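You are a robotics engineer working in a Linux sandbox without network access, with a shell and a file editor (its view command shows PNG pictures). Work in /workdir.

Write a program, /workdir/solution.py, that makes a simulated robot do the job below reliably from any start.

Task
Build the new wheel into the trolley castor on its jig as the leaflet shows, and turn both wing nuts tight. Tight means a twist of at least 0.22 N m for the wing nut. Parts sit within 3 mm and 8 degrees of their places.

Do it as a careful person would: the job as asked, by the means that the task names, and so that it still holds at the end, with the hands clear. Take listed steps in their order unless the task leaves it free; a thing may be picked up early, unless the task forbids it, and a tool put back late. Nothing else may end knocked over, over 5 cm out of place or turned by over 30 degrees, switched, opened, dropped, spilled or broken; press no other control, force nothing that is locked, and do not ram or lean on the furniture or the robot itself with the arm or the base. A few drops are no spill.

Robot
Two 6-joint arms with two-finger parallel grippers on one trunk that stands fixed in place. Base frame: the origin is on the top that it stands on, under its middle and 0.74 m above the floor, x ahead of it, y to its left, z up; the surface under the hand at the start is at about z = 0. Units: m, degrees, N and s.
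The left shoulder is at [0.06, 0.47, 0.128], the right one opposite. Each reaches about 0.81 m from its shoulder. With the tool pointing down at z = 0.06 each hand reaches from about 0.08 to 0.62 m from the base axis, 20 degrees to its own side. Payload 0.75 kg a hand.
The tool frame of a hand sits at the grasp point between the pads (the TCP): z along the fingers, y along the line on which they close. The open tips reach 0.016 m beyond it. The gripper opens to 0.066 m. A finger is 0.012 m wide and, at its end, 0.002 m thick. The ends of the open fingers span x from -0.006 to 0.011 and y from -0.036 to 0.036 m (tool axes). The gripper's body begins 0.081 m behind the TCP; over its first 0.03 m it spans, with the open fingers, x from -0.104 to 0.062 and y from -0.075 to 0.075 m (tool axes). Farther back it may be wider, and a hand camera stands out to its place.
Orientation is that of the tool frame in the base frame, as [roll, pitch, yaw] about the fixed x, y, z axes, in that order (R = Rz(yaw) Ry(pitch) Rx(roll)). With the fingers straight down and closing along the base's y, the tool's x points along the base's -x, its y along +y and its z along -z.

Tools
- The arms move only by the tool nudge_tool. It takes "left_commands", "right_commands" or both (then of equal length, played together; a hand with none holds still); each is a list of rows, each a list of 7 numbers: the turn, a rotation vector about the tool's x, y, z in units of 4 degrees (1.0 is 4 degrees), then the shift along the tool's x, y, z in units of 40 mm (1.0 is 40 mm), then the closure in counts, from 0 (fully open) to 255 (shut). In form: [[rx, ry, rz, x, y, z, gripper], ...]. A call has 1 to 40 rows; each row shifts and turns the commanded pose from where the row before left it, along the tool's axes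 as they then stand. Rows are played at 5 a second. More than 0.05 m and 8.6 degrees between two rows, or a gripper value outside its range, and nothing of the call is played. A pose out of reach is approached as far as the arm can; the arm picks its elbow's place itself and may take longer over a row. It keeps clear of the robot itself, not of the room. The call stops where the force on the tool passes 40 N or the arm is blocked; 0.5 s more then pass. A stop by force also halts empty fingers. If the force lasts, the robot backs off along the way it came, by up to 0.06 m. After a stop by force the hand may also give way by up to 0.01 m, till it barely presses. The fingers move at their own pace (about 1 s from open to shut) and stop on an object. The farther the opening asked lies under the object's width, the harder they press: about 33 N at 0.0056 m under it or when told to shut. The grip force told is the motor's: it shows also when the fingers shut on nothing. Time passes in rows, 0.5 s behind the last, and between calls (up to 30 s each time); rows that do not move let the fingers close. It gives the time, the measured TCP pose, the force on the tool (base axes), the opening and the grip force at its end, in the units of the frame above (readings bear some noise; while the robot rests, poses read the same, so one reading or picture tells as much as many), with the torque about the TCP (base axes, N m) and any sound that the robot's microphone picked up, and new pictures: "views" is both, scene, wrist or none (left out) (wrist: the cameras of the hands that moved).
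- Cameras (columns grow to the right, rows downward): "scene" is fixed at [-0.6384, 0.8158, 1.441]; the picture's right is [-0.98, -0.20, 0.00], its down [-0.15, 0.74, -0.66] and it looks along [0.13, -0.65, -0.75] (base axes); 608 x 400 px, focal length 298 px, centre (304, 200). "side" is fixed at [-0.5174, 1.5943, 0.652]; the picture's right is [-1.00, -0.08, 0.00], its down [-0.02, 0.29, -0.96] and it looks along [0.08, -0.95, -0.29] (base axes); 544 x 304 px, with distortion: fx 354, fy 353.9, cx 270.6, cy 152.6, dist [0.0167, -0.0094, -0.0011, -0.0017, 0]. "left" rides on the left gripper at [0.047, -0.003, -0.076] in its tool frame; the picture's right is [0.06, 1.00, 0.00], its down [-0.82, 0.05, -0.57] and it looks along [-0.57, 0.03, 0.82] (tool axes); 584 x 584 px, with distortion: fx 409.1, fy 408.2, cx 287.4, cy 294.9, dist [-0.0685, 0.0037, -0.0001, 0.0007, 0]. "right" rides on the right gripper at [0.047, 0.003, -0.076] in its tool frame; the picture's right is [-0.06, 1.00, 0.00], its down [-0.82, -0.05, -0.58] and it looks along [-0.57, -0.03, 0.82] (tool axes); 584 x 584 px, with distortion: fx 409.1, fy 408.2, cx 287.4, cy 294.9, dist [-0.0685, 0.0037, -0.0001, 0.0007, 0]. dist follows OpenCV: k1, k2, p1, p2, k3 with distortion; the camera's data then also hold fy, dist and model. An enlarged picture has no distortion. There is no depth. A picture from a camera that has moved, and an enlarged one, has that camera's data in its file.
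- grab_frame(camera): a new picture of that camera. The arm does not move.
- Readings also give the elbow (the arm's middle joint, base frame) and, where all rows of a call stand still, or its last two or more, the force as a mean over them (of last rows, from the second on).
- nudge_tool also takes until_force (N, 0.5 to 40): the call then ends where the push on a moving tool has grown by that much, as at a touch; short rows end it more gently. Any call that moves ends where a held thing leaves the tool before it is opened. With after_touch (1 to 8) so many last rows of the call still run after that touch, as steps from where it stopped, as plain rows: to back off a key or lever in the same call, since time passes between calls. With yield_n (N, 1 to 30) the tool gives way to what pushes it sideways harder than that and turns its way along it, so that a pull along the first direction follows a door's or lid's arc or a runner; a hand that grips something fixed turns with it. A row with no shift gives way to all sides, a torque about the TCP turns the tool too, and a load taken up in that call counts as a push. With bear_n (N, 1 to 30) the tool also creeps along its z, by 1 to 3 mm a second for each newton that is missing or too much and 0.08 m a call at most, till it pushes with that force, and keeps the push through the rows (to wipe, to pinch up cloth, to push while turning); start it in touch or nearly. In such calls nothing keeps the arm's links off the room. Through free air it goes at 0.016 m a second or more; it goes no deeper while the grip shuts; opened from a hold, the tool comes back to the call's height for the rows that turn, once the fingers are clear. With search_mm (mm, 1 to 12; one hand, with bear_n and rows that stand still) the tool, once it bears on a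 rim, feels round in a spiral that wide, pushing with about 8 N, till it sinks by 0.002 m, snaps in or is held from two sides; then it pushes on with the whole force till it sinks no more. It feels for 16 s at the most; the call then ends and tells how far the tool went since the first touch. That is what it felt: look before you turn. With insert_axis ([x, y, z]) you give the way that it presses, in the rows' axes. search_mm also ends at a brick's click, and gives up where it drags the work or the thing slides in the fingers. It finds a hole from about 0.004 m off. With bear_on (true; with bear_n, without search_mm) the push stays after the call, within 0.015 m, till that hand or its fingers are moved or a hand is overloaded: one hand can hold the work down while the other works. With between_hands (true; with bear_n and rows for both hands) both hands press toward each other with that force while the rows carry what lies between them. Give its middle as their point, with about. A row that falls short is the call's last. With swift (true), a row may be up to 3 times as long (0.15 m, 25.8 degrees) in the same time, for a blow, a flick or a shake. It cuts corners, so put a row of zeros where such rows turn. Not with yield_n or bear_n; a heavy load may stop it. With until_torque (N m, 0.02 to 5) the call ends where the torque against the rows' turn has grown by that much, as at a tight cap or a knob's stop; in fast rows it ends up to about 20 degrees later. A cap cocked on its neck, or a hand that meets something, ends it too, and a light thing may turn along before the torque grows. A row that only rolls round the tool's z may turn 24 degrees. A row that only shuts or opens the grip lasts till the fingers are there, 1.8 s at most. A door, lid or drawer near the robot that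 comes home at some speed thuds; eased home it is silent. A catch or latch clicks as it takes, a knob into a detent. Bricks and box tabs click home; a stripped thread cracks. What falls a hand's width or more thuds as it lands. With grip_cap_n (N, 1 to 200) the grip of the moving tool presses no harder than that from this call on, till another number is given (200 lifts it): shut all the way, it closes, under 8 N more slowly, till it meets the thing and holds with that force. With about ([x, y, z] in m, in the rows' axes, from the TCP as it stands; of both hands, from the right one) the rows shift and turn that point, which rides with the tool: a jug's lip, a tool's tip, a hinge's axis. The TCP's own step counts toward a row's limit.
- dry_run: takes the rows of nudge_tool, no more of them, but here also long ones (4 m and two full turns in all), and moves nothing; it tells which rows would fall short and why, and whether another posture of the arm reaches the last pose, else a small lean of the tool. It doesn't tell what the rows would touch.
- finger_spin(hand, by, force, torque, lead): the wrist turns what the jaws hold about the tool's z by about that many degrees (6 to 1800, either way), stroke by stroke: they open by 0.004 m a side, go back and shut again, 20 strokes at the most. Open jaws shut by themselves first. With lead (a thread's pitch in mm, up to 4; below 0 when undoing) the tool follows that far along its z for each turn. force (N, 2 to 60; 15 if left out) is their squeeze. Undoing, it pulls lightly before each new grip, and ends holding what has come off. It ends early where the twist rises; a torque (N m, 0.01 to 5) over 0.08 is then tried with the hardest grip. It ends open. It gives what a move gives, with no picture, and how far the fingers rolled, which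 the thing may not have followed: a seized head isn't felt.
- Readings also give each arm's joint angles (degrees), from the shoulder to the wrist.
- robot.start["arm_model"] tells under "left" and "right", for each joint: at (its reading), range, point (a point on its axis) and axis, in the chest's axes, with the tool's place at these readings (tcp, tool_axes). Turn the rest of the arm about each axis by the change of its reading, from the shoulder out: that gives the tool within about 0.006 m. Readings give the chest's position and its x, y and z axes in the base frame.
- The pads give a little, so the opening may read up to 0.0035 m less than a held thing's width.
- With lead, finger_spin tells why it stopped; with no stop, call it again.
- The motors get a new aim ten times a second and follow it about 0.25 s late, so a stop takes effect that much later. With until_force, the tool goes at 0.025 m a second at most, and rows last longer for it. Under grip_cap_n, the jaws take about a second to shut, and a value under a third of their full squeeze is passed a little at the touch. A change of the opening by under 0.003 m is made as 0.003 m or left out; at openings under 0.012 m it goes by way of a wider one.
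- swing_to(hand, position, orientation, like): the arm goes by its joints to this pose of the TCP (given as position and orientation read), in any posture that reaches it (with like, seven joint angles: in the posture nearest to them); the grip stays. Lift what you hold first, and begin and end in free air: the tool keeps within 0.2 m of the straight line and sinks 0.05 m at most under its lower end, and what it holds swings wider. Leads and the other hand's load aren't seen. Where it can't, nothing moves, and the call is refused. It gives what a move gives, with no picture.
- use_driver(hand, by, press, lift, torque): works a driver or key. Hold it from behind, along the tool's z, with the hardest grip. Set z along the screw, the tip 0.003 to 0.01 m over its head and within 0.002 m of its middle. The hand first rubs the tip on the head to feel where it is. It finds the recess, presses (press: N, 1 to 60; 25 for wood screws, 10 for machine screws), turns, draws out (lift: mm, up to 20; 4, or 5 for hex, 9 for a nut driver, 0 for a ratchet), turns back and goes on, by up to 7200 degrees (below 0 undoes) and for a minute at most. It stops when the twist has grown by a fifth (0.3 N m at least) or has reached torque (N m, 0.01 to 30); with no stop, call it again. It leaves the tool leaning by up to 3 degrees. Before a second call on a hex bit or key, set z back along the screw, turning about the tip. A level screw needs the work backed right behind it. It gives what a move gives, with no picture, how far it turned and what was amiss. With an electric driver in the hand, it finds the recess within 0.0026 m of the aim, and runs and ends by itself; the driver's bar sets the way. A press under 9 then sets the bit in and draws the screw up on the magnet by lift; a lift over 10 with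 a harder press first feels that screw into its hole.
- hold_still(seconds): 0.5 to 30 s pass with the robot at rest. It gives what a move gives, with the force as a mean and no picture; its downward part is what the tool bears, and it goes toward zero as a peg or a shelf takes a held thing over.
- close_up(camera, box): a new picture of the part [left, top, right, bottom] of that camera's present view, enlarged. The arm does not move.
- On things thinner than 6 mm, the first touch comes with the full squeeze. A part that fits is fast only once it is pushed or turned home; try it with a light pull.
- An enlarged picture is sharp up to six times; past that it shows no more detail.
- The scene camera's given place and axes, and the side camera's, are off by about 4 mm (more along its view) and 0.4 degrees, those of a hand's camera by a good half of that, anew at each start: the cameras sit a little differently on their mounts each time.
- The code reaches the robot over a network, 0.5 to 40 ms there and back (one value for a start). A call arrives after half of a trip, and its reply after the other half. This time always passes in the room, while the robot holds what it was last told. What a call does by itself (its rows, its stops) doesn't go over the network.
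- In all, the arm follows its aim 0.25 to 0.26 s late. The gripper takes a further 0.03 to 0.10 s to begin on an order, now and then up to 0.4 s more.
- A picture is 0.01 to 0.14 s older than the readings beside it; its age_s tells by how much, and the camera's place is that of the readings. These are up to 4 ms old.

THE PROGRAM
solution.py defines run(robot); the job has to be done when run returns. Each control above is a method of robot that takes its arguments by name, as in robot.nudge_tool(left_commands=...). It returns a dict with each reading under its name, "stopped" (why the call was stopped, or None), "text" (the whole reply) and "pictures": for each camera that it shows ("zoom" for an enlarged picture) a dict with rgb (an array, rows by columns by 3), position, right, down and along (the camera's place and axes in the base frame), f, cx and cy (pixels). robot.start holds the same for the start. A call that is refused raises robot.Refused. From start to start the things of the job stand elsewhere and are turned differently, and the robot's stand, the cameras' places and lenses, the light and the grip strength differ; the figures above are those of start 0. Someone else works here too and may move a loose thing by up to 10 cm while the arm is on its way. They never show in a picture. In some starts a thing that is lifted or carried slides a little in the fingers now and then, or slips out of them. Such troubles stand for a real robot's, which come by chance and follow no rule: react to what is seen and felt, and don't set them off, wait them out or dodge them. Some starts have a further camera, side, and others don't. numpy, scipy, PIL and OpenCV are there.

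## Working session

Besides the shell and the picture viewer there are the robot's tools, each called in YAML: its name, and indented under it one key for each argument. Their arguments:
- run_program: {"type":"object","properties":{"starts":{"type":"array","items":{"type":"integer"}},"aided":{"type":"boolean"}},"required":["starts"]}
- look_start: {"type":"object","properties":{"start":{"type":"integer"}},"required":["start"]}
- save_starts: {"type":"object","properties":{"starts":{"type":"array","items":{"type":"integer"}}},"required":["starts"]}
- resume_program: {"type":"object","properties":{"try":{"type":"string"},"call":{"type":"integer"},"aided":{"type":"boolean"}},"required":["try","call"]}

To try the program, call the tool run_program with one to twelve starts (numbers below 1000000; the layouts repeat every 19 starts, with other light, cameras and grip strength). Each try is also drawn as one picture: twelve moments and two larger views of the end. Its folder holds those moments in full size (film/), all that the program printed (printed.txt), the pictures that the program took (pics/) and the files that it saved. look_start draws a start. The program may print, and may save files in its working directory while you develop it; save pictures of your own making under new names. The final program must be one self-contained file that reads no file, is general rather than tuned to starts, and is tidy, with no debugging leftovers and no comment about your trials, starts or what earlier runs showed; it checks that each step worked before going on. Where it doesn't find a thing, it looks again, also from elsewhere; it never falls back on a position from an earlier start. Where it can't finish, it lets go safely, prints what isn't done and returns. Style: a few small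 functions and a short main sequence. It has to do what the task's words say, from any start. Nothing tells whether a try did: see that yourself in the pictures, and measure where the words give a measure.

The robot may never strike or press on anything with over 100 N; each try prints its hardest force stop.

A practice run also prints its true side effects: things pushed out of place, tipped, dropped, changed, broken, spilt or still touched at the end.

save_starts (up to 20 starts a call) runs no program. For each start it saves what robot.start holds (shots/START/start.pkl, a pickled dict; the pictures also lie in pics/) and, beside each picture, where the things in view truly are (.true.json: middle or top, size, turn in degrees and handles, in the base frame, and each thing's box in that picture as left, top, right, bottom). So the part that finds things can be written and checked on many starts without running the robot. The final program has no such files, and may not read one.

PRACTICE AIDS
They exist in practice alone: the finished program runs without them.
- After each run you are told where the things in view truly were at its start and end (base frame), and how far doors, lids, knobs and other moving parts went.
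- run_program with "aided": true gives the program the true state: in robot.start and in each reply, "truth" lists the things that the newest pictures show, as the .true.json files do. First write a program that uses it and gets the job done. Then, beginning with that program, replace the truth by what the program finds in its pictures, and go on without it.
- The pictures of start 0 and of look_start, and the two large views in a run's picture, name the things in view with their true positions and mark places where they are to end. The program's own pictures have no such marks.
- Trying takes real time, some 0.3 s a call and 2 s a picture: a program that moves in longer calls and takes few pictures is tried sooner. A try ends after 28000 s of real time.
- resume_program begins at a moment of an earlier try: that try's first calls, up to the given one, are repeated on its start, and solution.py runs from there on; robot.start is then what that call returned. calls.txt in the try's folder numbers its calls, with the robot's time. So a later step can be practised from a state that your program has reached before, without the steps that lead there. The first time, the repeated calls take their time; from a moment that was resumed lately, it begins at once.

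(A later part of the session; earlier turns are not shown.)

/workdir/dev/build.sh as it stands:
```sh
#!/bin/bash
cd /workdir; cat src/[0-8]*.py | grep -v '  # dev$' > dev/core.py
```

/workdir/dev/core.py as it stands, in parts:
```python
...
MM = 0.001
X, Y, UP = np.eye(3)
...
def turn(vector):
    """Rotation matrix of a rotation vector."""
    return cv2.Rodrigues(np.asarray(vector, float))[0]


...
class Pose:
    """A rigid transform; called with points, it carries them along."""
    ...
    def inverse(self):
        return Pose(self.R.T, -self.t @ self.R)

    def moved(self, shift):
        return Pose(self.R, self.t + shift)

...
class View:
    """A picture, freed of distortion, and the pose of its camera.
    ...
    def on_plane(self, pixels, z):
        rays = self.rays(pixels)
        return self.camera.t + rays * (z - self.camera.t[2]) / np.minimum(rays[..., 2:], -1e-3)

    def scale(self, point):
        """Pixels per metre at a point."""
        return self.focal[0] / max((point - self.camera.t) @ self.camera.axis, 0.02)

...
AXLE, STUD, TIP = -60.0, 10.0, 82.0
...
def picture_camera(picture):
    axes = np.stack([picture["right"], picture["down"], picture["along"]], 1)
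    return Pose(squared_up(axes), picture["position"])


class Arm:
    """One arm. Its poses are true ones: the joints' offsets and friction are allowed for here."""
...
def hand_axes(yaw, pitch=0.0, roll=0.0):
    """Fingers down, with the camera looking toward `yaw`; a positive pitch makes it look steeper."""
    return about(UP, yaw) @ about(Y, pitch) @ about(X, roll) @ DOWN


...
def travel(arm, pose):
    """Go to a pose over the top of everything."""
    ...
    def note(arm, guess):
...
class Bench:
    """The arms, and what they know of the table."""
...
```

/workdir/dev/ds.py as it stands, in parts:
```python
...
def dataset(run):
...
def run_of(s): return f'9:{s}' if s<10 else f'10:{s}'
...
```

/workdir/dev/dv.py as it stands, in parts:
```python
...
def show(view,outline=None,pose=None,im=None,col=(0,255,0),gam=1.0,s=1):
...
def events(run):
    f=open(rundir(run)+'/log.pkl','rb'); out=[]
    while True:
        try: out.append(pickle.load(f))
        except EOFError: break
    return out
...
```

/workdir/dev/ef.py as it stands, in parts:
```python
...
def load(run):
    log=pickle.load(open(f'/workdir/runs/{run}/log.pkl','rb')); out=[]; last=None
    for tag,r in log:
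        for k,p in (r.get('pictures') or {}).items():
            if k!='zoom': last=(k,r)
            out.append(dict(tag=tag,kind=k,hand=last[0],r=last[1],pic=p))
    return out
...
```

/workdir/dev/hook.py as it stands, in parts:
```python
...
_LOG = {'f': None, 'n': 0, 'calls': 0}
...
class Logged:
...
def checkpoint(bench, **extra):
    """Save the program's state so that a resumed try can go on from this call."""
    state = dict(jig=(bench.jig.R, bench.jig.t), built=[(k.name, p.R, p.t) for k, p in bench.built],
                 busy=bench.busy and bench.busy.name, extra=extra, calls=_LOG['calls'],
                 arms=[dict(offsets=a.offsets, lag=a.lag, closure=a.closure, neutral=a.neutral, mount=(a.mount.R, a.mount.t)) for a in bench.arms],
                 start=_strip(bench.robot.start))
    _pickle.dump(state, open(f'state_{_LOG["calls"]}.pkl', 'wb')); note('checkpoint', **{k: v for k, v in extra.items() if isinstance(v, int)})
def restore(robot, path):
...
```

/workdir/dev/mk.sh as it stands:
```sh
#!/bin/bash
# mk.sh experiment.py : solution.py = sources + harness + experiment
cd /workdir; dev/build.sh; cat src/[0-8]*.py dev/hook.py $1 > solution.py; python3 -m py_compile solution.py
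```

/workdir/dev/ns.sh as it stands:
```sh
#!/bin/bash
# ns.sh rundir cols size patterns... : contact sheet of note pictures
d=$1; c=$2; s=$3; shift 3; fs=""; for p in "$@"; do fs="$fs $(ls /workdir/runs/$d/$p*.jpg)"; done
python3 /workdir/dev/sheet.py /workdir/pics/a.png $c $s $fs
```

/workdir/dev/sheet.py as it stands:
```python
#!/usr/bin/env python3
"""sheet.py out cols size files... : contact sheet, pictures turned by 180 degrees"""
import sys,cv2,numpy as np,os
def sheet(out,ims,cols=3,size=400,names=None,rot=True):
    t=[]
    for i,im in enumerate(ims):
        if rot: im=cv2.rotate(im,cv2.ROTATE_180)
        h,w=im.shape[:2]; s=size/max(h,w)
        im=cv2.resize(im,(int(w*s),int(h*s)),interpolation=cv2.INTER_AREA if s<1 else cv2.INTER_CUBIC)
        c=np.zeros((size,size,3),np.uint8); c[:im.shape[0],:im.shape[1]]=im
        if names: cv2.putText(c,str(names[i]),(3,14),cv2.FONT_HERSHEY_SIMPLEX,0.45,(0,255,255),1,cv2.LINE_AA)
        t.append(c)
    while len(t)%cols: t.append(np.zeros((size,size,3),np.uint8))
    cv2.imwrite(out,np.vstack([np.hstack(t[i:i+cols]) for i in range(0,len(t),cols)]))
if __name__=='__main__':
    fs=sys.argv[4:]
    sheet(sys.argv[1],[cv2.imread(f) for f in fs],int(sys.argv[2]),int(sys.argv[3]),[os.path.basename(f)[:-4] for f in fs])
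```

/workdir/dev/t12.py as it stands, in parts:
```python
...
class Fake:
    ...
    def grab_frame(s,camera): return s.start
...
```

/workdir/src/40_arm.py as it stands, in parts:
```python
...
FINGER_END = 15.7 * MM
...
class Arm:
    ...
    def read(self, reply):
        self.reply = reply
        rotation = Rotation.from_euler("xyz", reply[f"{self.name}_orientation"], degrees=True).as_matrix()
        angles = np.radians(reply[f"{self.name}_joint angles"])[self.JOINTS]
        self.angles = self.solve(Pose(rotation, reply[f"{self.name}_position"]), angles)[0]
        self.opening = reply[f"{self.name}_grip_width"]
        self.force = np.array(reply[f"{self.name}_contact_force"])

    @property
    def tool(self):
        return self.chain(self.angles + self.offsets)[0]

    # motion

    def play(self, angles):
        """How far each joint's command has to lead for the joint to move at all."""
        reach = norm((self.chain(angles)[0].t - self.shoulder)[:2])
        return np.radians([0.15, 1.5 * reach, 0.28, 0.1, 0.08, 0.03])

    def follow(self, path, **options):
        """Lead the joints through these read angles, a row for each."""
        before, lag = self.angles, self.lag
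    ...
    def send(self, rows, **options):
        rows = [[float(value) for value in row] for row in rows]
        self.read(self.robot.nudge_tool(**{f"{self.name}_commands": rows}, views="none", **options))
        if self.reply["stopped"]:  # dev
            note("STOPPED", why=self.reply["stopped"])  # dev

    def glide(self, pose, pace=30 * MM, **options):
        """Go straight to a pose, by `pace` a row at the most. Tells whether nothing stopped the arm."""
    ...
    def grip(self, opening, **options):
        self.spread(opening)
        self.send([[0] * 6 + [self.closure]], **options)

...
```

resume_program:
  try: "018_start8"
  call: 491
  aided: true

```text
start 8: the program ran to its end; ended at 645 s after 58 calls; force stops 0; side effects: none; picture: runs/019_start8/film.png
truly, at the start (base frame, m): castor fork middle [0.227, 0.049, 0.041], turned -23.0 degrees; thread guard middle [0.18, 0.34, 0.019], turned 93.0 degrees; thread guard middle [0.185, 0.25, 0.019], turned 93.0 degrees; ball bearing middle [0.269, 0.365, 0.02], turned 93.0 degrees; ball bearing middle [0.276, 0.235, 0.02], turned 93.0 degrees; brass spacer middle [0.314, 0.26, 0.014], turned 134.0 degrees; new trolley wheel middle [0.29, -0.165, 0.027], turned 93.0 degrees; fork side plate middle [0.292, -0.285, 0.026], turned 3.0 degrees; wheel board middle [0.263, -0.221, 0.01], turned -87.0 degrees; castor leaflet middle [0.476, 0.055, 0.133], turned -86.0 degrees; hub parts board middle [0.228, 0.297, 0.01], turned -87.0 degrees
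truly, at the end (base frame, m): castor fork middle [0.226, 0.047, 0.041], turned -22.0 degrees; thread guard middle [0.17, 0.069, 0.059], turned 97.0 degrees; thread guard middle [0.17, 0.069, 0.027], turned 95.0 degrees; ball bearing middle [0.17, 0.069, 0.053], turned 143.0 degrees; ball bearing middle [0.17, 0.069, 0.033], turned 143.0 degrees; brass spacer middle [0.17, 0.068, 0.043], turned 179.0 degrees; new trolley wheel middle [0.171, 0.069, 0.043], turned 146.0 degrees; fork side plate middle [0.201, 0.057, 0.069], turned -22.0 degrees; flat washer middle [0.236, 0.043, 0.067], turned 179.0 degrees; flat washer middle [0.17, 0.069, 0.066], turned -144.0 degrees; wing nut middle [0.17, 0.069, 0.078], turned 147.0 degrees; hub parts board middle [0.228, 0.298, 0.01], turned -87.0 degrees; wheel board middle [0.263, -0.222, 0.01], turned -86.0 degrees; castor leaflet middle [0.505, 0.074, 0.133], turned -87.0 degrees; fittings rack middle [0.251, 0.154, -0.234], turned -87.0 degrees
1.1] [0.0, 0.03, 0.04] 0.0362 None [(89.0, [0.07, 0.089])]
4 turned 179.1 z 67.32 [ 0.  -4.7 -1.6] [0.06, 0.02, 0.04] 0.0362 None [(-89.0, [0.069, 0.089])]
5 turned 180.4 z 68.44 [-0.5 -4.4  0. ] [0.23, -0.15, -0.07] 0.003 stopped in row 9 (right hand): the held thing left the tool; the commanded pose is now the measured one [(170.0, [0.069, 0.088])]
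t: 625.7
left_position: [0.2178, 0.403, 0.1893]
left_orientation: [179.3, -10.7, -179.7]
left_contact_force: [1.8, 0.1, 0.6]
left_wrist_torque: [0.03, 0.07, -0.02]
left_grip_width: 0.066
left_grip_force: 0.0
left_joint angles: [19.6, -28.5, 0.0, 125.1, 3.0, 93.8, 19.7]
left_elbow: [-0.0259, 0.5001, 0.4199]
right_position: [0.1586, 0.0722, 0.0921]
right_orientation: [-177.6, -0.6, 173.9]
right_contact_force: [-0.5, -4.4, 0.0]
right_wrist_torque: [0.23, -0.15, -0.07]
right_grip_width: 0.003
right_grip_force: 31.9
right_joint angles: [79.5, 46.8, 0.0, 42.8, 0.5, 92.8, 85.6]
right_elbow: [0.1071, -0.215, 0.2899]
right joints allow a turn about the tool's z of: [90.0, -260.0]
chest position: [-0.0, -0.0, 0.1281]
chest axes: [[1.0, 0.0, 0.0], [0.0, 1.0, 0.0], [0.0, 0.0, 1.0]]
stopped in row 9 (right hand): the held thing left the tool; the commanded pose is now the measured one
0 j6 87.0 [1.3 5.2 2.2] [0.0, 0.12, 0.03] 0.0028 31.8 [] [(170.0, [0.069, 0.088])]
1 j6 88.9 [0.1 1.1 1.8] [0.05, 0.13, 0.07] 0.0028 32.6 [] [(169.0, [0.069, 0.088])]
2 j6 90.7 [-2.4 -9.2  0.6] [0.38, 0.02, 0.08] 0.0028 32.0 [] [(168.0, [0.069, 0.088])]
3 j6 92.5 [-1.  -9.1 -0.5] [0.38, 0.06, 0.1] 0.0028 32.1 [] [(166.0, [0.069, 0.088])]
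4 j6 94.3 [ 0.2 -0.2  0.6] [0.12, 0.09, 0.13] 0.003 31.6 [] [(165.0, [0.069, 0.088])]
5 j6 96.6 [ 0.3  0.6 -0.2] [0.1, 0.05, 0.17] 0.003 32.1 [] [(163.0, [0.069, 0.088])]
6 j6 98.4 [1.1 0.8 0.3] [0.11, 0.04, 0.14] 0.003 32.3 [] [(161.0, [0.069, 0.088])]
7 j6 100.8 [ 3.6 14.5  5.8] [0.0, 0.03, 0.12] 0.0028 31.1 [] [(159.0, [0.069, 0.088])]
8 j6 102.8 [ 2.7 14.3  5.6] [0.0, -0.02, 0.08] 0.0028 32.1 [] [(156.0, [0.069, 0.088])]
9 j6 104.1 [1.3 9.1 1.6] [0.07, -0.07, 0.17] 0.003 32.0 [] [(156.0, [0.069, 0.088])]
10 j6 106.0 [1.8 6.4 0.2] [0.18, -0.06, 0.16] 0.003 32.1 [] [(154.0, [0.069, 0.088])]
11 j6 107.9 [2.1 9.4 0.8] [0.11, -0.11, 0.19] 0.003 32.2 [] [(152.0, [0.069, 0.088])]
12 j6 110.4 [2.  8.1 0.4] [0.04, -0.19, 0.12] 0.003 32.5 [] [(150.0, [0.069, 0.088])]
13 j6 112.2 [1.8 8.7 0. ] [0.11, -0.05, 0.15] 0.003 32.0 [] [(148.0, [0.069, 0.088])]
[0.02, 0.08, 0.03] 112.48740196390553 [(147.0, [0.069, 0.088])]
```

```bash
cd /workdir && head -7 runs/019_start8/printed.txt | cut -c1-200; python3 - <<'E'
import sys; sys.path.insert(0,'dev')
from dv import *
for r in ('18:8','19:8'):
  ev=events(r); n=0
  for e in ev:
    if e[0]=='call' and e[1][0]=='nudge_tool':
        rows=e[1][1]['right_commands']; x=e[2]
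        if x['t']>549 and x['t']<627 and (len(rows)!=3 or x['right_joint angles'][6]>80): print(x['t'],len(rows),rows[0][2],rows[0][6]//1,np.round(np.array(x['right_position'])*1e3,1),x['right_joint angles'],x['right_grip_width'])
E
```

```text
0 turned 179.1 z 68.42 [0.9 1.9 0.1] [-0.01, 0.1, 0.04] 0.0364 None [(-94.0, [0.072, 0.091])]
1 turned 179.3 z 68.42 [ 0.2  1.5 -0.4] [-0.06, 0.06, 0.06] 0.0364 None [(86.0, [0.071, 0.091])]
2 turned 179.1 z 68.22 [ 1.   2.2 -0.1] [0.0, 0.02, 0.02] 0.0362 None [(-92.0, [0.07, 0.09])]
3 turned 179.2 z 66.82 [ 0.2 -1.8 -1.1] [0.0, 0.03, 0.04] 0.0362 None [(89.0, [0.07, 0.089])]
4 turned 179.1 z 67.32 [ 0.  -4.7 -1.6] [0.06, 0.02, 0.04] 0.0362 None [(-89.0, [0.069, 0.089])]
5 turned 180.4 z 68.44 [-0.5 -4.4  0. ] [0.23, -0.15, -0.07] 0.003 stopped in row 9 (right hand): the held thing left the tool; the commanded pose is now the measured one [(170.0, [0.069, 0.088])]
t: 625.7
549.2 1 0.0009096152788638554 255.0 [172.   72.3  98.5] [78.5, 46.2, 0.0, 42.7, -0.4, 92.2, -94.9] 0.0364
552.8 3 5.0 255.0 [172.1  72.2  97.3] [78.4, 46.3, 0.0, 42.7, -0.2, 92.2, 84.5] 0.0364
553.7 1 0.0 77.0 [172.1  72.3  97.3] [78.4, 46.3, 0.0, 42.7, -0.2, 92.2, 85.0] 0.0464
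556.2 9 -5.0 77.0 [172.2  72.1  95.9] [78.4, 46.4, 0.0, 42.9, -0.3, 92.1, -94.6] 0.0464
557.5 1 0.0 255.0 [172.4  72.3  95.9] [78.4, 46.4, 0.0, 42.9, -0.4, 92.0, -94.8] 0.0364
561.1 3 5.0 255.0 [171.7  72.3  95.4] [78.4, 46.4, 0.0, 42.9, -0.1, 92.0, 84.4] 0.0364
562.5 1 0.0 77.0 [171.7  72.5  92.1] [78.4, 46.6, 0.0, 43.3, -0.1, 91.5, 84.5] 0.0464
565.0 9 -5.0 77.0 [171.7  71.9  94.6] [78.4, 46.6, 0.0, 42.9, -0.2, 92.1, -94.6] 0.0464
565.9 1 0.0 255.0 [171.6  72.3  95.6] [78.4, 46.6, 0.0, 42.5, -0.2, 92.4, -94.8] 0.0362
569.6 3 5.0 255.0 [172.2  72.   94.6] [78.4, 46.5, 0.0, 42.9, -0.2, 92.0, 84.6] 0.0364
571.0 1 0.0 77.0 [172.3  72.3  91.5] [78.4, 46.6, 0.0, 43.3, -0.2, 91.6, 84.6] 0.0462
573.5 9 -5.0 77.0 [172.2  71.4  93.4] [78.4, 46.6, 0.0, 42.9, -0.3, 92.2, -94.5] 0.0462
574.4 1 0.0 255.0 [172.5  71.9  93.4] [78.4, 46.6, 0.0, 42.9, -0.4, 91.9, -94.7] 0.0364
578.0 3 5.0 255.0 [171.5  72.4  93.3] [78.4, 46.6, 0.0, 43.0, -0.1, 91.9, 84.4] 0.0364
579.4 1 0.0 77.0 [171.6  72.3  89.8] [78.4, 46.7, 0.0, 43.4, -0.1, 91.4, 84.6] 0.0464
581.8 9 -5.0 77.0 [171.9  71.3  92.4] [78.4, 46.7, 0.0, 42.9, -0.4, 92.2, -94.6] 0.0464
582.7 1 0.0 255.0 [172.2  72.   92.3] [78.4, 46.7, 0.0, 43.0, -0.4, 91.9, -94.8] 0.0364
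586.8 9 5.0 255.0 [171.6  72.2  92.1] [78.5, 46.7, 0.0, 43.0, -0.2, 91.9, 84.3] 0.0364
587.8 1 0.0 77.0 [171.3  71.7  94.8] [78.5, 46.7, 0.0, 42.5, -0.2, 92.6, 84.7] 0.0464
590.1 9 -5.0 77.0 [171.9  71.5  93. ] [78.5, 46.7, 0.0, 42.8, -0.4, 92.2, -94.4] 0.0464
591.2 1 0.0 255.0 [172.1  72.3  92.2] [78.4, 46.7, 0.0, 42.9, -0.3, 91.9, -94.9] 0.0364
594.8 9 5.0 255.0 [172.   72.3  92.1] [78.4, 46.9, 0.0, 42.6, -0.2, 92.3, 84.4] 0.0364
595.7 1 0.0 77.0 [172.   72.2  89.6] [78.4, 46.9, 0.0, 43.0, -0.2, 91.8, 84.8] 0.0464
598.0 9 -5.0 77.0 [171.8  71.7  91.9] [78.4, 46.9, 0.0, 42.6, -0.3, 92.4, -94.7] 0.0464
599.0 1 0.0 255.0 [171.9  72.2  91.9] [78.4, 46.9, 0.0, 42.6, -0.3, 92.2, -94.8] 0.0362
602.1 9 5.0 255.0 [171.5  72.2  91.9] [78.4, 46.9, 0.0, 42.8, 0.0, 92.1, 84.3] 0.0362
603.0 1 0.0 77.0 [172.   72.1  91.9] [78.4, 46.9, 0.0, 42.8, -0.3, 92.1, 85.0] 0.0462
605.4 9 -5.0 77.0 [172.5  71.9  93.1] [78.4, 46.9, 0.0, 42.5, -0.4, 92.4, -94.6] 0.0462
606.8 1 0.0 255.0 [172.7  71.8  90.4] [78.4, 46.8, 0.0, 43.2, -0.4, 91.7, -94.8] 0.0362
609.5 9 5.0 255.0 [171.2  72.2  90.5] [78.5, 46.8, 0.0, 43.2, -0.2, 91.7, 84.3] 0.0362
610.5 1 0.0 77.0 [171.4  71.8  90.3] [78.5, 46.8, 0.0, 43.2, -0.3, 91.8, 84.9] 0.0462
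612.8 9 -5.0 77.0 [171.7  71.3  90.8] [78.5, 46.8, 0.0, 43.1, -0.4, 92.1, -94.6] 0.0462
613.7 1 0.0 255.0 [171.5  72.   90.8] [78.5, 46.8, 0.0, 43.1, -0.4, 91.8, -94.7] 0.0362
617.2 9 5.0 255.0 [171.6  72.   91. ] [78.4, 46.9, 0.0, 42.8, -0.2, 92.0, 84.4] 0.0362
618.6 1 0.0 77.0 [171.5  71.5  92.4] [78.4, 46.9, 0.0, 42.6, -0.2, 92.5, 84.5] 0.0462
620.9 9 -5.0 77.0 [172.1  71.4  91. ] [78.4, 46.9, 0.0, 42.8, -0.4, 92.1, -94.7] 0.0462
621.9 1 0.0 255.0 [172.1  71.8  90.9] [78.4, 46.8, 0.0, 43.1, -0.4, 91.8, -94.8] 0.0362
625.7 9 5.0 255.0 [158.6  72.2  92.1] [79.5, 46.8, 0.0, 42.8, 0.5, 92.8, 85.6] 0.003
```

```bash
cd /workdir && cat > src/75_nut.py <<'E'
# ---------------------------------------------------------------- turning the wing nuts

WRENCH = 22 * MM        # with this opening the fingers stand between the wings and push them round
CLEAR = 46 * MM         # with this one they pass outside the wings


def roll(arm, degrees, pace, **options):
    """Turn the hand about its axis by `pace` degrees a row; clockwise from above is positive."""
    count = int(np.ceil(abs(degrees) / pace))
    for first in range(0, count, 40):
        arm.send([[0, 0, degrees / count / 4, 0, 0, 0, arm.closure]] * min(count - first, 40), **options)
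        if arm.reply["stopped"]:
            return False
    return True


def wind_back(arm, hub, angle):
    """Open the fingers, turn the wrist back to an angle, and set them between the wings again."""
    arm.grip(CLEAR)
    miss = np.clip(arm.tool.inverse()(hub) - [1.5 * MM, 0, FINGER_END], -5 * MM, 5 * MM)
    note("wind", miss=miss)  # dev
    arm.send([[0, 0, 0, *(0.5 * miss / 0.04), arm.closure]])
    roll(arm, angle - arm.wrist, 20)
    arm.grip(WRENCH)


E
python3 - <<'E'
def sub(path, a, b):
    s=open(path).read(); assert s.count(a)==1,(path,a,s.count(a)); open(path,'w').write(s.replace(a,b))
sub('/workdir/src/40_arm.py','''    # motion
''','''    @property
    def wrist(self):
        return float(np.degrees(self.angles[5]))

    # motion
''')
sub('/workdir/src/75_nut.py','[1.5 * MM, 0, FINGER_END]','[0, 0, FINGER_END]')
E
cat > exp/e6.py <<'E'


def truth_of(robot, arm, word):
    robot.grab_frame(camera=arm.name)
    return [(t['yaw'], t['foot_top_z']) for t in robot.truth if word in t['name']]
def run(robot):
    robot = Logged(robot)
    bench, extra = restore(robot, '/workdir/runs/018_start8/state_429.pkl'); _LOG['calls'] = 492
    held = Pose(*extra['held']); arm = bench.arms[1]
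    hub = bench.jig((AXLE * MM, 0, 80.5 * MM)); end = arm.wrist + 180 - 30
    try:
        for stroke in range(12):
            wind_back(arm, hub, end - 205)
            j0 = arm.wrist
            roll(arm, 205, 20 if stroke < 4 else 5, until_torque=0.1)
            print(stroke, 'turned %.1f' % (arm.wrist - j0), arm.force, arm.reply['right_wrist_torque'], arm.opening, (arm.reply['stopped'] or '')[:90], truth_of(robot, arm, 'nut'))
            if arm.reply['stopped']:
                break
        print(arm.reply['stopped'])
        checkpoint(bench, **extra)
        for k in range(14):
            arm.send([[0, 0, 1, 0, 0, 0, arm.closure]] + [[0, 0, 0, 0, 0, 0, arm.closure]] * 2)
            print(k, 'j6 %.1f' % arm.wrist, arm.force, arm.reply['right_wrist_torque'][2], arm.opening, arm.reply['right_grip_force'], (arm.tool.inverse()(hub) * 1e3).round(1), [k for k in arm.reply if 'sound' in k], truth_of(robot, arm, 'nut'))
            if abs(arm.reply['right_wrist_torque'][2]) > 0.6: break
        checkpoint(bench, **extra)
        roll(arm, -10, 5)
        arm.grip(46 * MM)
        print(arm.reply['right_wrist_torque'], np.degrees(arm.angles[5]), truth_of(robot, arm, 'nut'))
        arm.glide(arm.tool.moved(0.04 * UP))
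    except Exception:
        _tb.print_exc(file=__import__('sys').stdout)
E
dev/mk.sh exp/e6.py
```

```text
(no output)
```

resume_program:
  try: "018_start8"
  call: 491
  aided: true

```text
start 8: the program ran to its end; ended at 707 s after 76 calls; force stops 0; side effects: none; picture: runs/020_start8/film.png
truly, at the start (base frame, m): castor fork middle [0.227, 0.049, 0.041], turned -23.0 degrees; thread guard middle [0.18, 0.34, 0.019], turned 93.0 degrees; thread guard middle [0.185, 0.25, 0.019], turned 93.0 degrees; ball bearing middle [0.269, 0.365, 0.02], turned 93.0 degrees; ball bearing middle [0.276, 0.235, 0.02], turned 93.0 degrees; brass spacer middle [0.314, 0.26, 0.014], turned 134.0 degrees; new trolley wheel middle [0.29, -0.165, 0.027], turned 93.0 degrees; fork side plate middle [0.292, -0.285, 0.026], turned 3.0 degrees; wheel board middle [0.263, -0.221, 0.01], turned -87.0 degrees; castor leaflet middle [0.476, 0.055, 0.133], turned -86.0 degrees; hub parts board middle [0.228, 0.297, 0.01], turned -87.0 degrees
truly, at the end (base frame, m): castor fork middle [0.227, 0.049, 0.041], turned -23.0 degrees; thread guard middle [0.172, 0.072, 0.059], turned 97.0 degrees; new trolley wheel middle [0.172, 0.072, 0.043], turned 145.0 degrees; fork side plate middle [0.202, 0.059, 0.069], turned -23.0 degrees; flat washer middle [0.171, 0.072, 0.066], turned -147.0 degrees; wing nut middle [0.172, 0.072, 0.077], turned 82.0 degrees; hub parts board middle [0.228, 0.298, 0.01], turned -87.0 degrees; castor leaflet middle [0.505, 0.074, 0.133], turned -87.0 degrees; wheel board middle [0.263, -0.222, 0.01], turned -86.0 degrees; fittings rack middle [0.251, 0.154, -0.234], turned -87.0 degrees
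0 turned 204.2 [-0.2 -2.4 -1. ] [0.18, 0.02, 0.09] 0.0218  [(-111.0, [0.072, 0.091])]
1 turned 204.5 [ 1.  -0.6  0.4] [0.11, -0.07, 0.05] 0.0222  [(74.0, [0.071, 0.09])]
2 turned 204.6 [1.1 4.  1.4] [-0.12, 0.07, 0.01] 0.0216  [(-110.0, [0.07, 0.09])]
3 turned 204.5 [-0.7 -8.4 -2.3] [0.18, -0.07, 0.03] 0.0226  [(74.0, [0.07, 0.089])]
4 turned 204.4 [ 0.1 -4.  -1.6] [0.18, -0.1, 0.05] 0.0218  [(-107.0, [0.069, 0.089])]
5 turned 204.4 [-0.2 -7.4 -3. ] [0.17, -0.05, 0.06] 0.022  [(74.0, [0.068, 0.088])]
6 turned 204.6 [1.4 6.9 0.7] [-0.1, -0.01, -0.01] 0.0218  [(-11.0, [0.068, 0.088])]
7 turned 204.3 [3.2 8.  3.6] [-0.16, 0.01, 0.08] 0.022  [(-106.0, [0.068, 0.087])]
8 turned 177.8 [-1.5 -9.  -1.9] [0.15, -0.03, 0.01] 0.0218 stopped in row 37 (right hand): the torque grew by the amount asked; the commanded pose is [(100.0, [0.067, 0.087])]
stopped in row 37 (right hand): the torque grew by the amount asked; the commanded pose is now the measured one
0 j6 31.0 [1.9 6.9 5.3] 0.17 0.0232 4.0 [ 2.   1.2 15.4] [] [(99.0, [0.067, 0.087])]
1 j6 34.2 [ 2.8 10.   4.8] 0.25 0.0224 2.0 [ 2.1  1.  14.6] [] [(96.0, [0.067, 0.087])]
2 j6 38.3 [-2.3 -4.8 -1.9] 0.26 0.0226 2.8 [ 2.   1.  14.5] [] [(92.0, [0.067, 0.087])]
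3 j6 41.8 [2.2 5.  4.9] 0.31 0.0226 3.0 [ 2.1  1.1 14.5] [] [(88.0, [0.067, 0.087])]
4 j6 45.7 [1.  4.6 5.8] 0.38 0.0226 2.9 [ 2.1  1.1 14.5] [] [(85.0, [0.067, 0.087])]
5 j6 48.3 [1.5 5.2 4.7] 0.56 0.0226 3.3 [ 2.1  1.2 14.3] [] [(82.0, [0.067, 0.087])]
6 j6 48.4 [ 1.9 -2.1  2.8] 1.19 0.0226 3.1 [ 2.1  1.2 14.3] [] [(82.0, [0.067, 0.087])]
[0.18, 0.01, 0.03] 46.15064519294784 [(82.0, [0.067, 0.087])]
```

```bash
cd /workdir && cut -c1-100 runs/020_start8/notes.txt; python3 - <<'E'
import sys; sys.path.insert(0,'dev')
from dv import *
ev=events('20:8'); n=0
for e in ev:
    if e[0]=='call' and e[1][0]=='nudge_tool':
        rows=e[1][1]['right_commands']; x=e[2]
        if 640<x['t']<690: print(x['t'],len(rows),round(rows[0][2],1),rows[0][6]//1,np.round(np.array(x['right_position'])*1e3,1),x['right_joint angles'],x['right_grip_width'],x['right_grip_force'],x['right_wrist_torque'])
        if 'sound' in x['text'] or 'crack' in x['text']: print(x['t'],[l for l in x['text'].split('\n') if 'sound' in l or 'crack' in l])
print(list(x.keys()))
import glob
for r in ('17:7','17:8','17:14','19:8'):
  for e in events(r):
    if e[0]=='call' and 'text' in e[2]:
        x=e[2]
        L=[l for l in x['text'].split('\n') if 'sound' in l or 'crack' in l or 'heard' in l]
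        if L: print(r,x.get('t'),L,[k for k in x if not k.startswith(('left','right'))])
E
```

```text
[493 584s 11] wind   miss=[-0.7, -0.19, -1.79]
[499 591s 45] wind   miss=[0.95, 1.55, -3.5]
[505 600s 77] wind   miss=[-0.03, -0.25, 2.63]
[511 609s 113] wind   miss=[1.22, 1.84, 1.6]
[517 618s 138] wind   miss=[1.54, 2.26, -3.32]
[524 634s 207] wind   miss=[1.75, 0.87, 0.73]
[531 650s 293] wind   miss=[1.82, 1.99, -2.82]
[538 665s 351] wind   miss=[-5.0, -4.33, -1.76]
[545 682s 409] wind   miss=[2.77, 1.46, -0.58]
[549 695s 461] STOPPED   why=stopped in row 37 (right hand): the torque grew by the amount asked; th
[550 695s 463] checkpoint  
[564 704s 548] checkpoint  
647.3 40 1.2 170.0 [174.6  72.3  95.5] [78.3, 47.1, 0.0, 41.7, -0.6, 92.9, 50.0] 0.022 0.9 [0.08, -0.1, 0.04]
648.0 1 1.2 170.0 [174.6  72.1  95.5] [78.3, 47.1, 0.0, 41.7, -0.6, 92.9, 55.0] 0.022 0.6 [0.17, -0.05, 0.06]
649.5 1 0.0 77.0 [174.4  71.8  92.2] [78.3, 47.1, 0.0, 42.4, -0.6, 92.4, 55.0] 0.0458 0.1 [-0.17, 0.0, 0.01]
650.5 1 0.0 77.0 [167.4  74.4  99.1] [79.0, 47.1, 0.0, 41.0, -0.4, 93.4, 55.6] 0.0458 0.2 [-0.12, -0.03, 0.0]
653.2 11 -4.7 77.0 [166.9  74.6  96.4] [79.0, 47.1, 0.0, 41.4, -0.3, 92.9, -149.6] 0.0458 0.1 [-0.13, 0.01, 0.03]
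654.4 1 0.0 170.0 [167.   74.   97.3] [79.0, 47.1, 0.0, 41.2, -0.3, 93.3, -149.7] 0.0218 0.0 [0.16, 0.07, -0.01]
663.3 40 1.2 170.0 [165.5  74.5  94.9] [79.2, 47.3, 0.0, 41.5, -0.4, 93.0, 50.1] 0.0218 0.0 [0.09, 0.04, 0.01]
664.0 1 1.2 170.0 [165.1  74.7  94.7] [79.2, 47.3, 0.0, 41.5, -0.2, 92.9, 54.8] 0.0218 0.1 [-0.1, -0.01, -0.01]
665.0 1 0.0 77.0 [165.   74.7  93.2] [79.2, 47.3, 0.0, 41.8, -0.2, 92.7, 55.2] 0.0458 0.0 [-0.13, -0.02, 0.04]
665.7 1 0.0 77.0 [167.7  74.2  93.2] [78.9, 47.3, 0.0, 41.8, -0.2, 92.7, 55.2] 0.0458 0.0 [0.02, -0.01, 0.03]
668.7 11 -4.7 77.0 [168.   73.5  93.5] [78.9, 47.3, 0.0, 41.7, -0.3, 92.9, -150.0] 0.0458 0.1 [-0.16, -0.02, -0.04]
669.8 1 0.0 170.0 [172.9  71.6  93.6] [78.4, 47.3, 0.0, 41.7, -0.4, 93.2, -150.0] 0.022 0.5 [-0.09, 0.03, -0.02]
679.5 40 1.2 170.0 [174.5  72.   95.7] [78.2, 47.3, 0.0, 41.3, -0.4, 93.3, 49.5] 0.0218 0.4 [0.16, -0.1, 0.05]
680.3 1 1.2 170.0 [174.6  72.3  94.6] [78.2, 47.3, 0.0, 41.5, -0.4, 93.1, 54.2] 0.022 0.9 [-0.16, 0.01, 0.08]
682.0 1 0.0 77.0 [175.1  72.7  94.4] [78.2, 47.3, 0.0, 41.6, -0.5, 92.9, 54.1] 0.0458 0.0 [-0.12, 0.09, 0.01]
682.7 1 0.0 77.0 [169.7  72.8  94.4] [78.7, 47.3, 0.0, 41.6, -0.3, 93.2, 55.1] 0.0458 0.2 [0.14, -0.08, 0.0]
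685.6 11 -4.7 77.0 [169.3  72.9  95. ] [78.8, 47.3, 0.0, 41.4, -0.4, 93.2, -149.6] 0.0458 0.1 [0.01, 0.0, 0.02]
686.7 1 0.0 170.0 [169.4  73.1  95.1] [78.8, 47.3, 0.0, 41.4, -0.4, 93.2, -149.9] 0.0218 0.1 [0.06, -0.02, 0.0]
['stopped', 'text', 't', 'left_position', 'left_orientation', 'left_contact_force', 'left_wrist_torque', 'left_grip_width', 'left_grip_force', 'left_joint angles', 'left_elbow', 'right_position', 'right_orientation', 'right_contact_force', 'right_wrist_torque', 'right_grip_width', 'right_grip_force', 'right_joint angles', 'right_elbow', "right joints allow a turn about the tool's z of", 'chest position', 'chest axes', 'truth', 'pictures']
```

```bash
cd /workdir
python3 - <<'E'
import sys; sys.path.insert(0,'/workdir/dev')
from dv import *
s=pickle.load(open('/workdir/shots/0/start.pkl','rb'))
class R: start=s
for n in('left','right'):
    a=Arm(R,n); print(np.degrees(a.limits).round(0).tolist(), a.axes[5]@a.home.axis)
print([k for k in range(19) if 'side' in pickle.load(open(f'/workdir/shots/{k}/start.pkl','rb'))['pictures']])
E
cat > exp/e7.py <<'E'


def run(robot):
    robot = Logged(robot)
    bench = Bench(robot); arm = bench.arms[0]
    cam = robot.start['pictures']['side']; camera = picture_camera(cam)
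    for yaw in (25, 115):
        travel(arm, Pose(hand_axes(yaw), (0.2, 0.85, 0.2)))
        local = camera.inverse()(arm.tool((0, 0, -0.1))); c = local[:2] / local[2] * cam['f'] + [cam['cx'], cam['cy']]
        box = [int(c[0] - 60), int(c[1] - 60), int(c[0] + 60), int(c[1] + 60)]
        p = robot.close_up(camera='side', box=box)['pictures']['zoom']
        view = View(p, picture_camera(p))
        if yaw == 25: out = lambda eye: np.array([(x, 0, z, 1, 0, 0) for x in range(-140, 101, 20) for z in range(-204, 17, 20)], float)
        else: out = lambda eye: np.array([(0, x, z, 1, 0, 0) for x in range(-100, 101, 20) for z in range(-204, 17, 20)], float)
        view.rgb = 255 * (view.rgb / 255) ** 0.5
        note('side', view=view, outline=out, pose=arm.tool)
E
dev/mk.sh exp/e7.py
```

```text
[[-175.0, 175.0], [-104.0, 70.0], [2.0, 178.0], [-175.0, 175.0], [-105.0, 126.0], [-175.0, 175.0]] -0.9999996950828042
[[-175.0, 175.0], [-104.0, 70.0], [2.0, 178.0], [-175.0, 175.0], [-105.0, 126.0], [-175.0, 175.0]] 0.9999996596169566
[0, 1, 2, 3, 4, 5, 6, 7, 8, 9, 10, 11, 12, 13, 14, 15, 16, 17, 18]
```

run_program:
  starts: [0]
  aided: true

```text
start 0: the program crashed; ended at 11 s after 3 calls; force stops 0; side effects: none; picture: runs/021_start0/film.png
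truly, at the start (base frame, m): castor fork middle [0.273, 0.055, 0.041], turned 137.0 degrees; thread guard middle [0.235, 0.331, 0.019], turned 88.0 degrees; thread guard middle [0.233, 0.241, 0.019], turned 88.0 degrees; ball bearing middle [0.326, 0.348, 0.02], turned 88.0 degrees; ball bearing middle [0.322, 0.218, 0.02], turned 88.0 degrees; brass spacer middle [0.383, 0.388, 0.007], turned -61.0 degrees; new trolley wheel middle [0.321, -0.183, 0.027], turned 91.0 degrees; fork side plate middle [0.318, -0.303, 0.026], turned 1.0 degrees; hub parts board middle [0.279, 0.285, 0.01], turned -92.0 degrees; castor leaflet middle [0.513, 0.035, 0.133], turned -88.0 degrees; wheel board middle [0.292, -0.239, 0.01], turned -89.0 degrees
truly, at the end (base frame, m): castor fork middle [0.273, 0.055, 0.041], turned 137.0 degrees; thread guard middle [0.235, 0.331, 0.019], turned 88.0 degrees; thread guard middle [0.233, 0.241, 0.019], turned 88.0 degrees; ball bearing middle [0.326, 0.348, 0.02], turned 88.0 degrees; ball bearing middle [0.322, 0.218, 0.02], turned 88.0 degrees; brass spacer middle [0.383, 0.388, 0.007], turned -61.0 degrees; new trolley wheel middle [0.321, -0.183, 0.027], turned 91.0 degrees; fork side plate middle [0.318, -0.303, 0.026], turned 1.0 degrees; wheel board middle [0.292, -0.239, 0.01], turned -89.0 degrees; castor leaflet middle [0.513, 0.035, 0.133], turned -88.0 degrees
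Traceback (most recent call last):
  File "solution.py", line 1349, in run
    p = robot.close_up(camera='side', box=box)['pictures']['zoom']
        ~~~~~~~~~~~~~~^^^^^^^^^^^^^^^^^^^^^^^^
  File "solution.py", line 1270, in call
    reply = getattr(self._r, name)(**kw)
Refused: -57 is not a number from 0 to 544
```

```bash
cd /workdir && sed -i 's/(0.2, 0.85, 0.2)/(0.2, 0.2, 0.2)/; s/ - 60)/ - 45)/g; s/ + 60)/ + 45)/g; s/(25, 115)/(25, -65)/' exp/e7.py && dev/mk.sh exp/e7.py
```

```text
(no output)
```

run_program:
  starts: [0]
  aided: true

```text
start 0: the program ran to its end; ended at 8 s after 4 calls; force stops 0; side effects: none; picture: runs/022_start0/film.png
truly, at the start (base frame, m): castor fork middle [0.273, 0.055, 0.041], turned 137.0 degrees; thread guard middle [0.235, 0.331, 0.019], turned 88.0 degrees; thread guard middle [0.233, 0.241, 0.019], turned 88.0 degrees; ball bearing middle [0.326, 0.348, 0.02], turned 88.0 degrees; ball bearing middle [0.322, 0.218, 0.02], turned 88.0 degrees; brass spacer middle [0.383, 0.388, 0.007], turned -61.0 degrees; new trolley wheel middle [0.321, -0.183, 0.027], turned 91.0 degrees; fork side plate middle [0.318, -0.303, 0.026], turned 1.0 degrees; hub parts board middle [0.279, 0.285, 0.01], turned -92.0 degrees; castor leaflet middle [0.513, 0.035, 0.133], turned -88.0 degrees; wheel board middle [0.292, -0.239, 0.01], turned -89.0 degrees
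truly, at the end (base frame, m): castor fork middle [0.273, 0.055, 0.041], turned 137.0 degrees; thread guard middle [0.235, 0.331, 0.019], turned 88.0 degrees; thread guard middle [0.233, 0.241, 0.019], turned 88.0 degrees; ball bearing middle [0.326, 0.348, 0.02], turned 88.0 degrees; ball bearing middle [0.322, 0.218, 0.02], turned 88.0 degrees; brass spacer middle [0.383, 0.388, 0.007], turned -61.0 degrees; new trolley wheel middle [0.321, -0.183, 0.027], turned 91.0 degrees; fork side plate middle [0.318, -0.303, 0.026], turned 1.0 degrees; flat washer middle [0.23, -0.145, 0.017], turned 91.0 degrees; flat washer middle [0.231, -0.2, 0.017], turned 91.0 degrees; wing nut middle [0.159, -0.205, 0.01], turned -60.0 degrees; wing nut middle [0.148, -0.314, 0.01], turned 101.0 degrees; hub parts board middle [0.279, 0.285, 0.01], turned -92.0 degrees; wheel board middle [0.292, -0.239, 0.01], turned -89.0 degrees; castor leaflet middle [0.513, 0.035, 0.133], turned -88.0 degrees
```

```bash
cd /workdir && dev/ns.sh 022_start0 2 560 n00
```

```text
(no output)
```

View /workdir/pics/a.png

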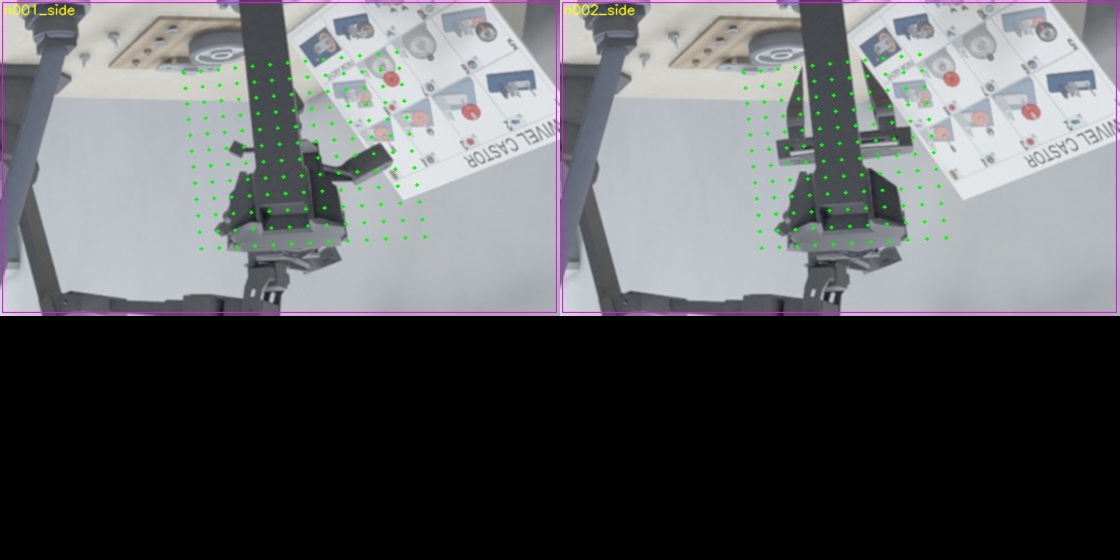

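```bash
cd /workdir && ls -la runs/009_start4/log.pkl runs/010_start12/log.pkl runs/017_start8/log.pkl runs/017_start14/log.pkl; cat dev/ds.py
```

```text
-rw-r--r-- 1 agent agent 19012587 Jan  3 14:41 runs/009_start4/log.pkl
-rw-r--r-- 1 agent agent 17059273 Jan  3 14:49 runs/010_start12/log.pkl
-rw-r--r-- 1 agent agent 32783646 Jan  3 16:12 runs/017_start14/log.pkl
-rw-r--r-- 1 agent agent 31338240 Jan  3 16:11 runs/017_start8/log.pkl
from dv import *
def dataset(run):
    ev=events(run); cal=marks(ev,'calib')[0]
    class R: start=full(ev[0][2])
    arms={h:Arm(R,h) for h in ('left','right')}
    for i,a in enumerate(arms.values()): a.offsets=cal['offsets'][i]; a.mount=Pose(*cal['mounts'][i])
    for a in arms.values():
        i=[k for k,e in enumerate(ev) if e[0]=='call' and e[1][0]=='grab_frame' and e[1][1]['camera']==a.name][0]
        a.read(ev[i-1][2]); m,o=a.mount,a.offsets; a.offsets=0*o
        class RR:
            def grab_frame(camera): return full(ev[i][2])
        a.robot=RR; a.find_mount(); a.mount,a.offsets=m,o
    out=[]; last=None; p=None
    for e in ev:
        if e[0]=='call':
            if e[1][0]=='nudge_tool': last=e[2]
            if e[2].get('pictures'): p=list(e[2]['pictures'].values())[0]
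        elif e[0]=='mark' and e[1] in('survey','close'):
            a=arms[e[2]['hand']]; a.read(last); out.append((e[1],a.view_of(pic(p)),e[2]))
    return out,all_truth(ev),Pose(*cal['jig']),arms
def run_of(s): return f'9:{s}' if s<10 else f'10:{s}'
KIND={'thread guard':GUARD,'ball bearing':BEARING,'brass spacer':SPACER,'new trolley wheel':WHEEL,'fork side plate':PLATE,'flat washer':WASHER,'wing nut':NUT}
```

```bash
cd /workdir && cat > dev/x1.py <<'E'
from ds import *
def bare(view):
    size=3*MM*view.scale(view.on_plane(view.centre,0))
    warmth,green=(cv2.GaussianBlur(c,(0,0),0.5*size) for c in (view.warmth,view.green))
    tone=cv2.GaussianBlur(view.tone.mean(2),(0,0),0.3*size)
    rough=cv2.morphologyEx(tone,cv2.MORPH_GRADIENT,np.ones((3,3)))*size/3
    return (np.abs(warmth)<0.075)&(np.abs(green)<0.06)&(rough<0.05)
ims=[]
for s in (0,4,6,10,12,15):
    out,truth,jig,arms=dataset(run_of(s))
    vs=[v for t,v,m in out if t=='survey']
    for v in (vs[1],vs[6]):
        im=show(v); b=bare(v); im[~b]=(im[~b]*0.6+np.array([0,0,100])).astype(np.uint8); ims.append(cv2.resize(im,(330,330)))
cv2.imwrite('/workdir/pics/a.png',np.vstack([np.hstack(ims[i:i+4]) for i in range(0,12,4)]))
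E
python3 dev/x1.py
```

```text
(no output)
```

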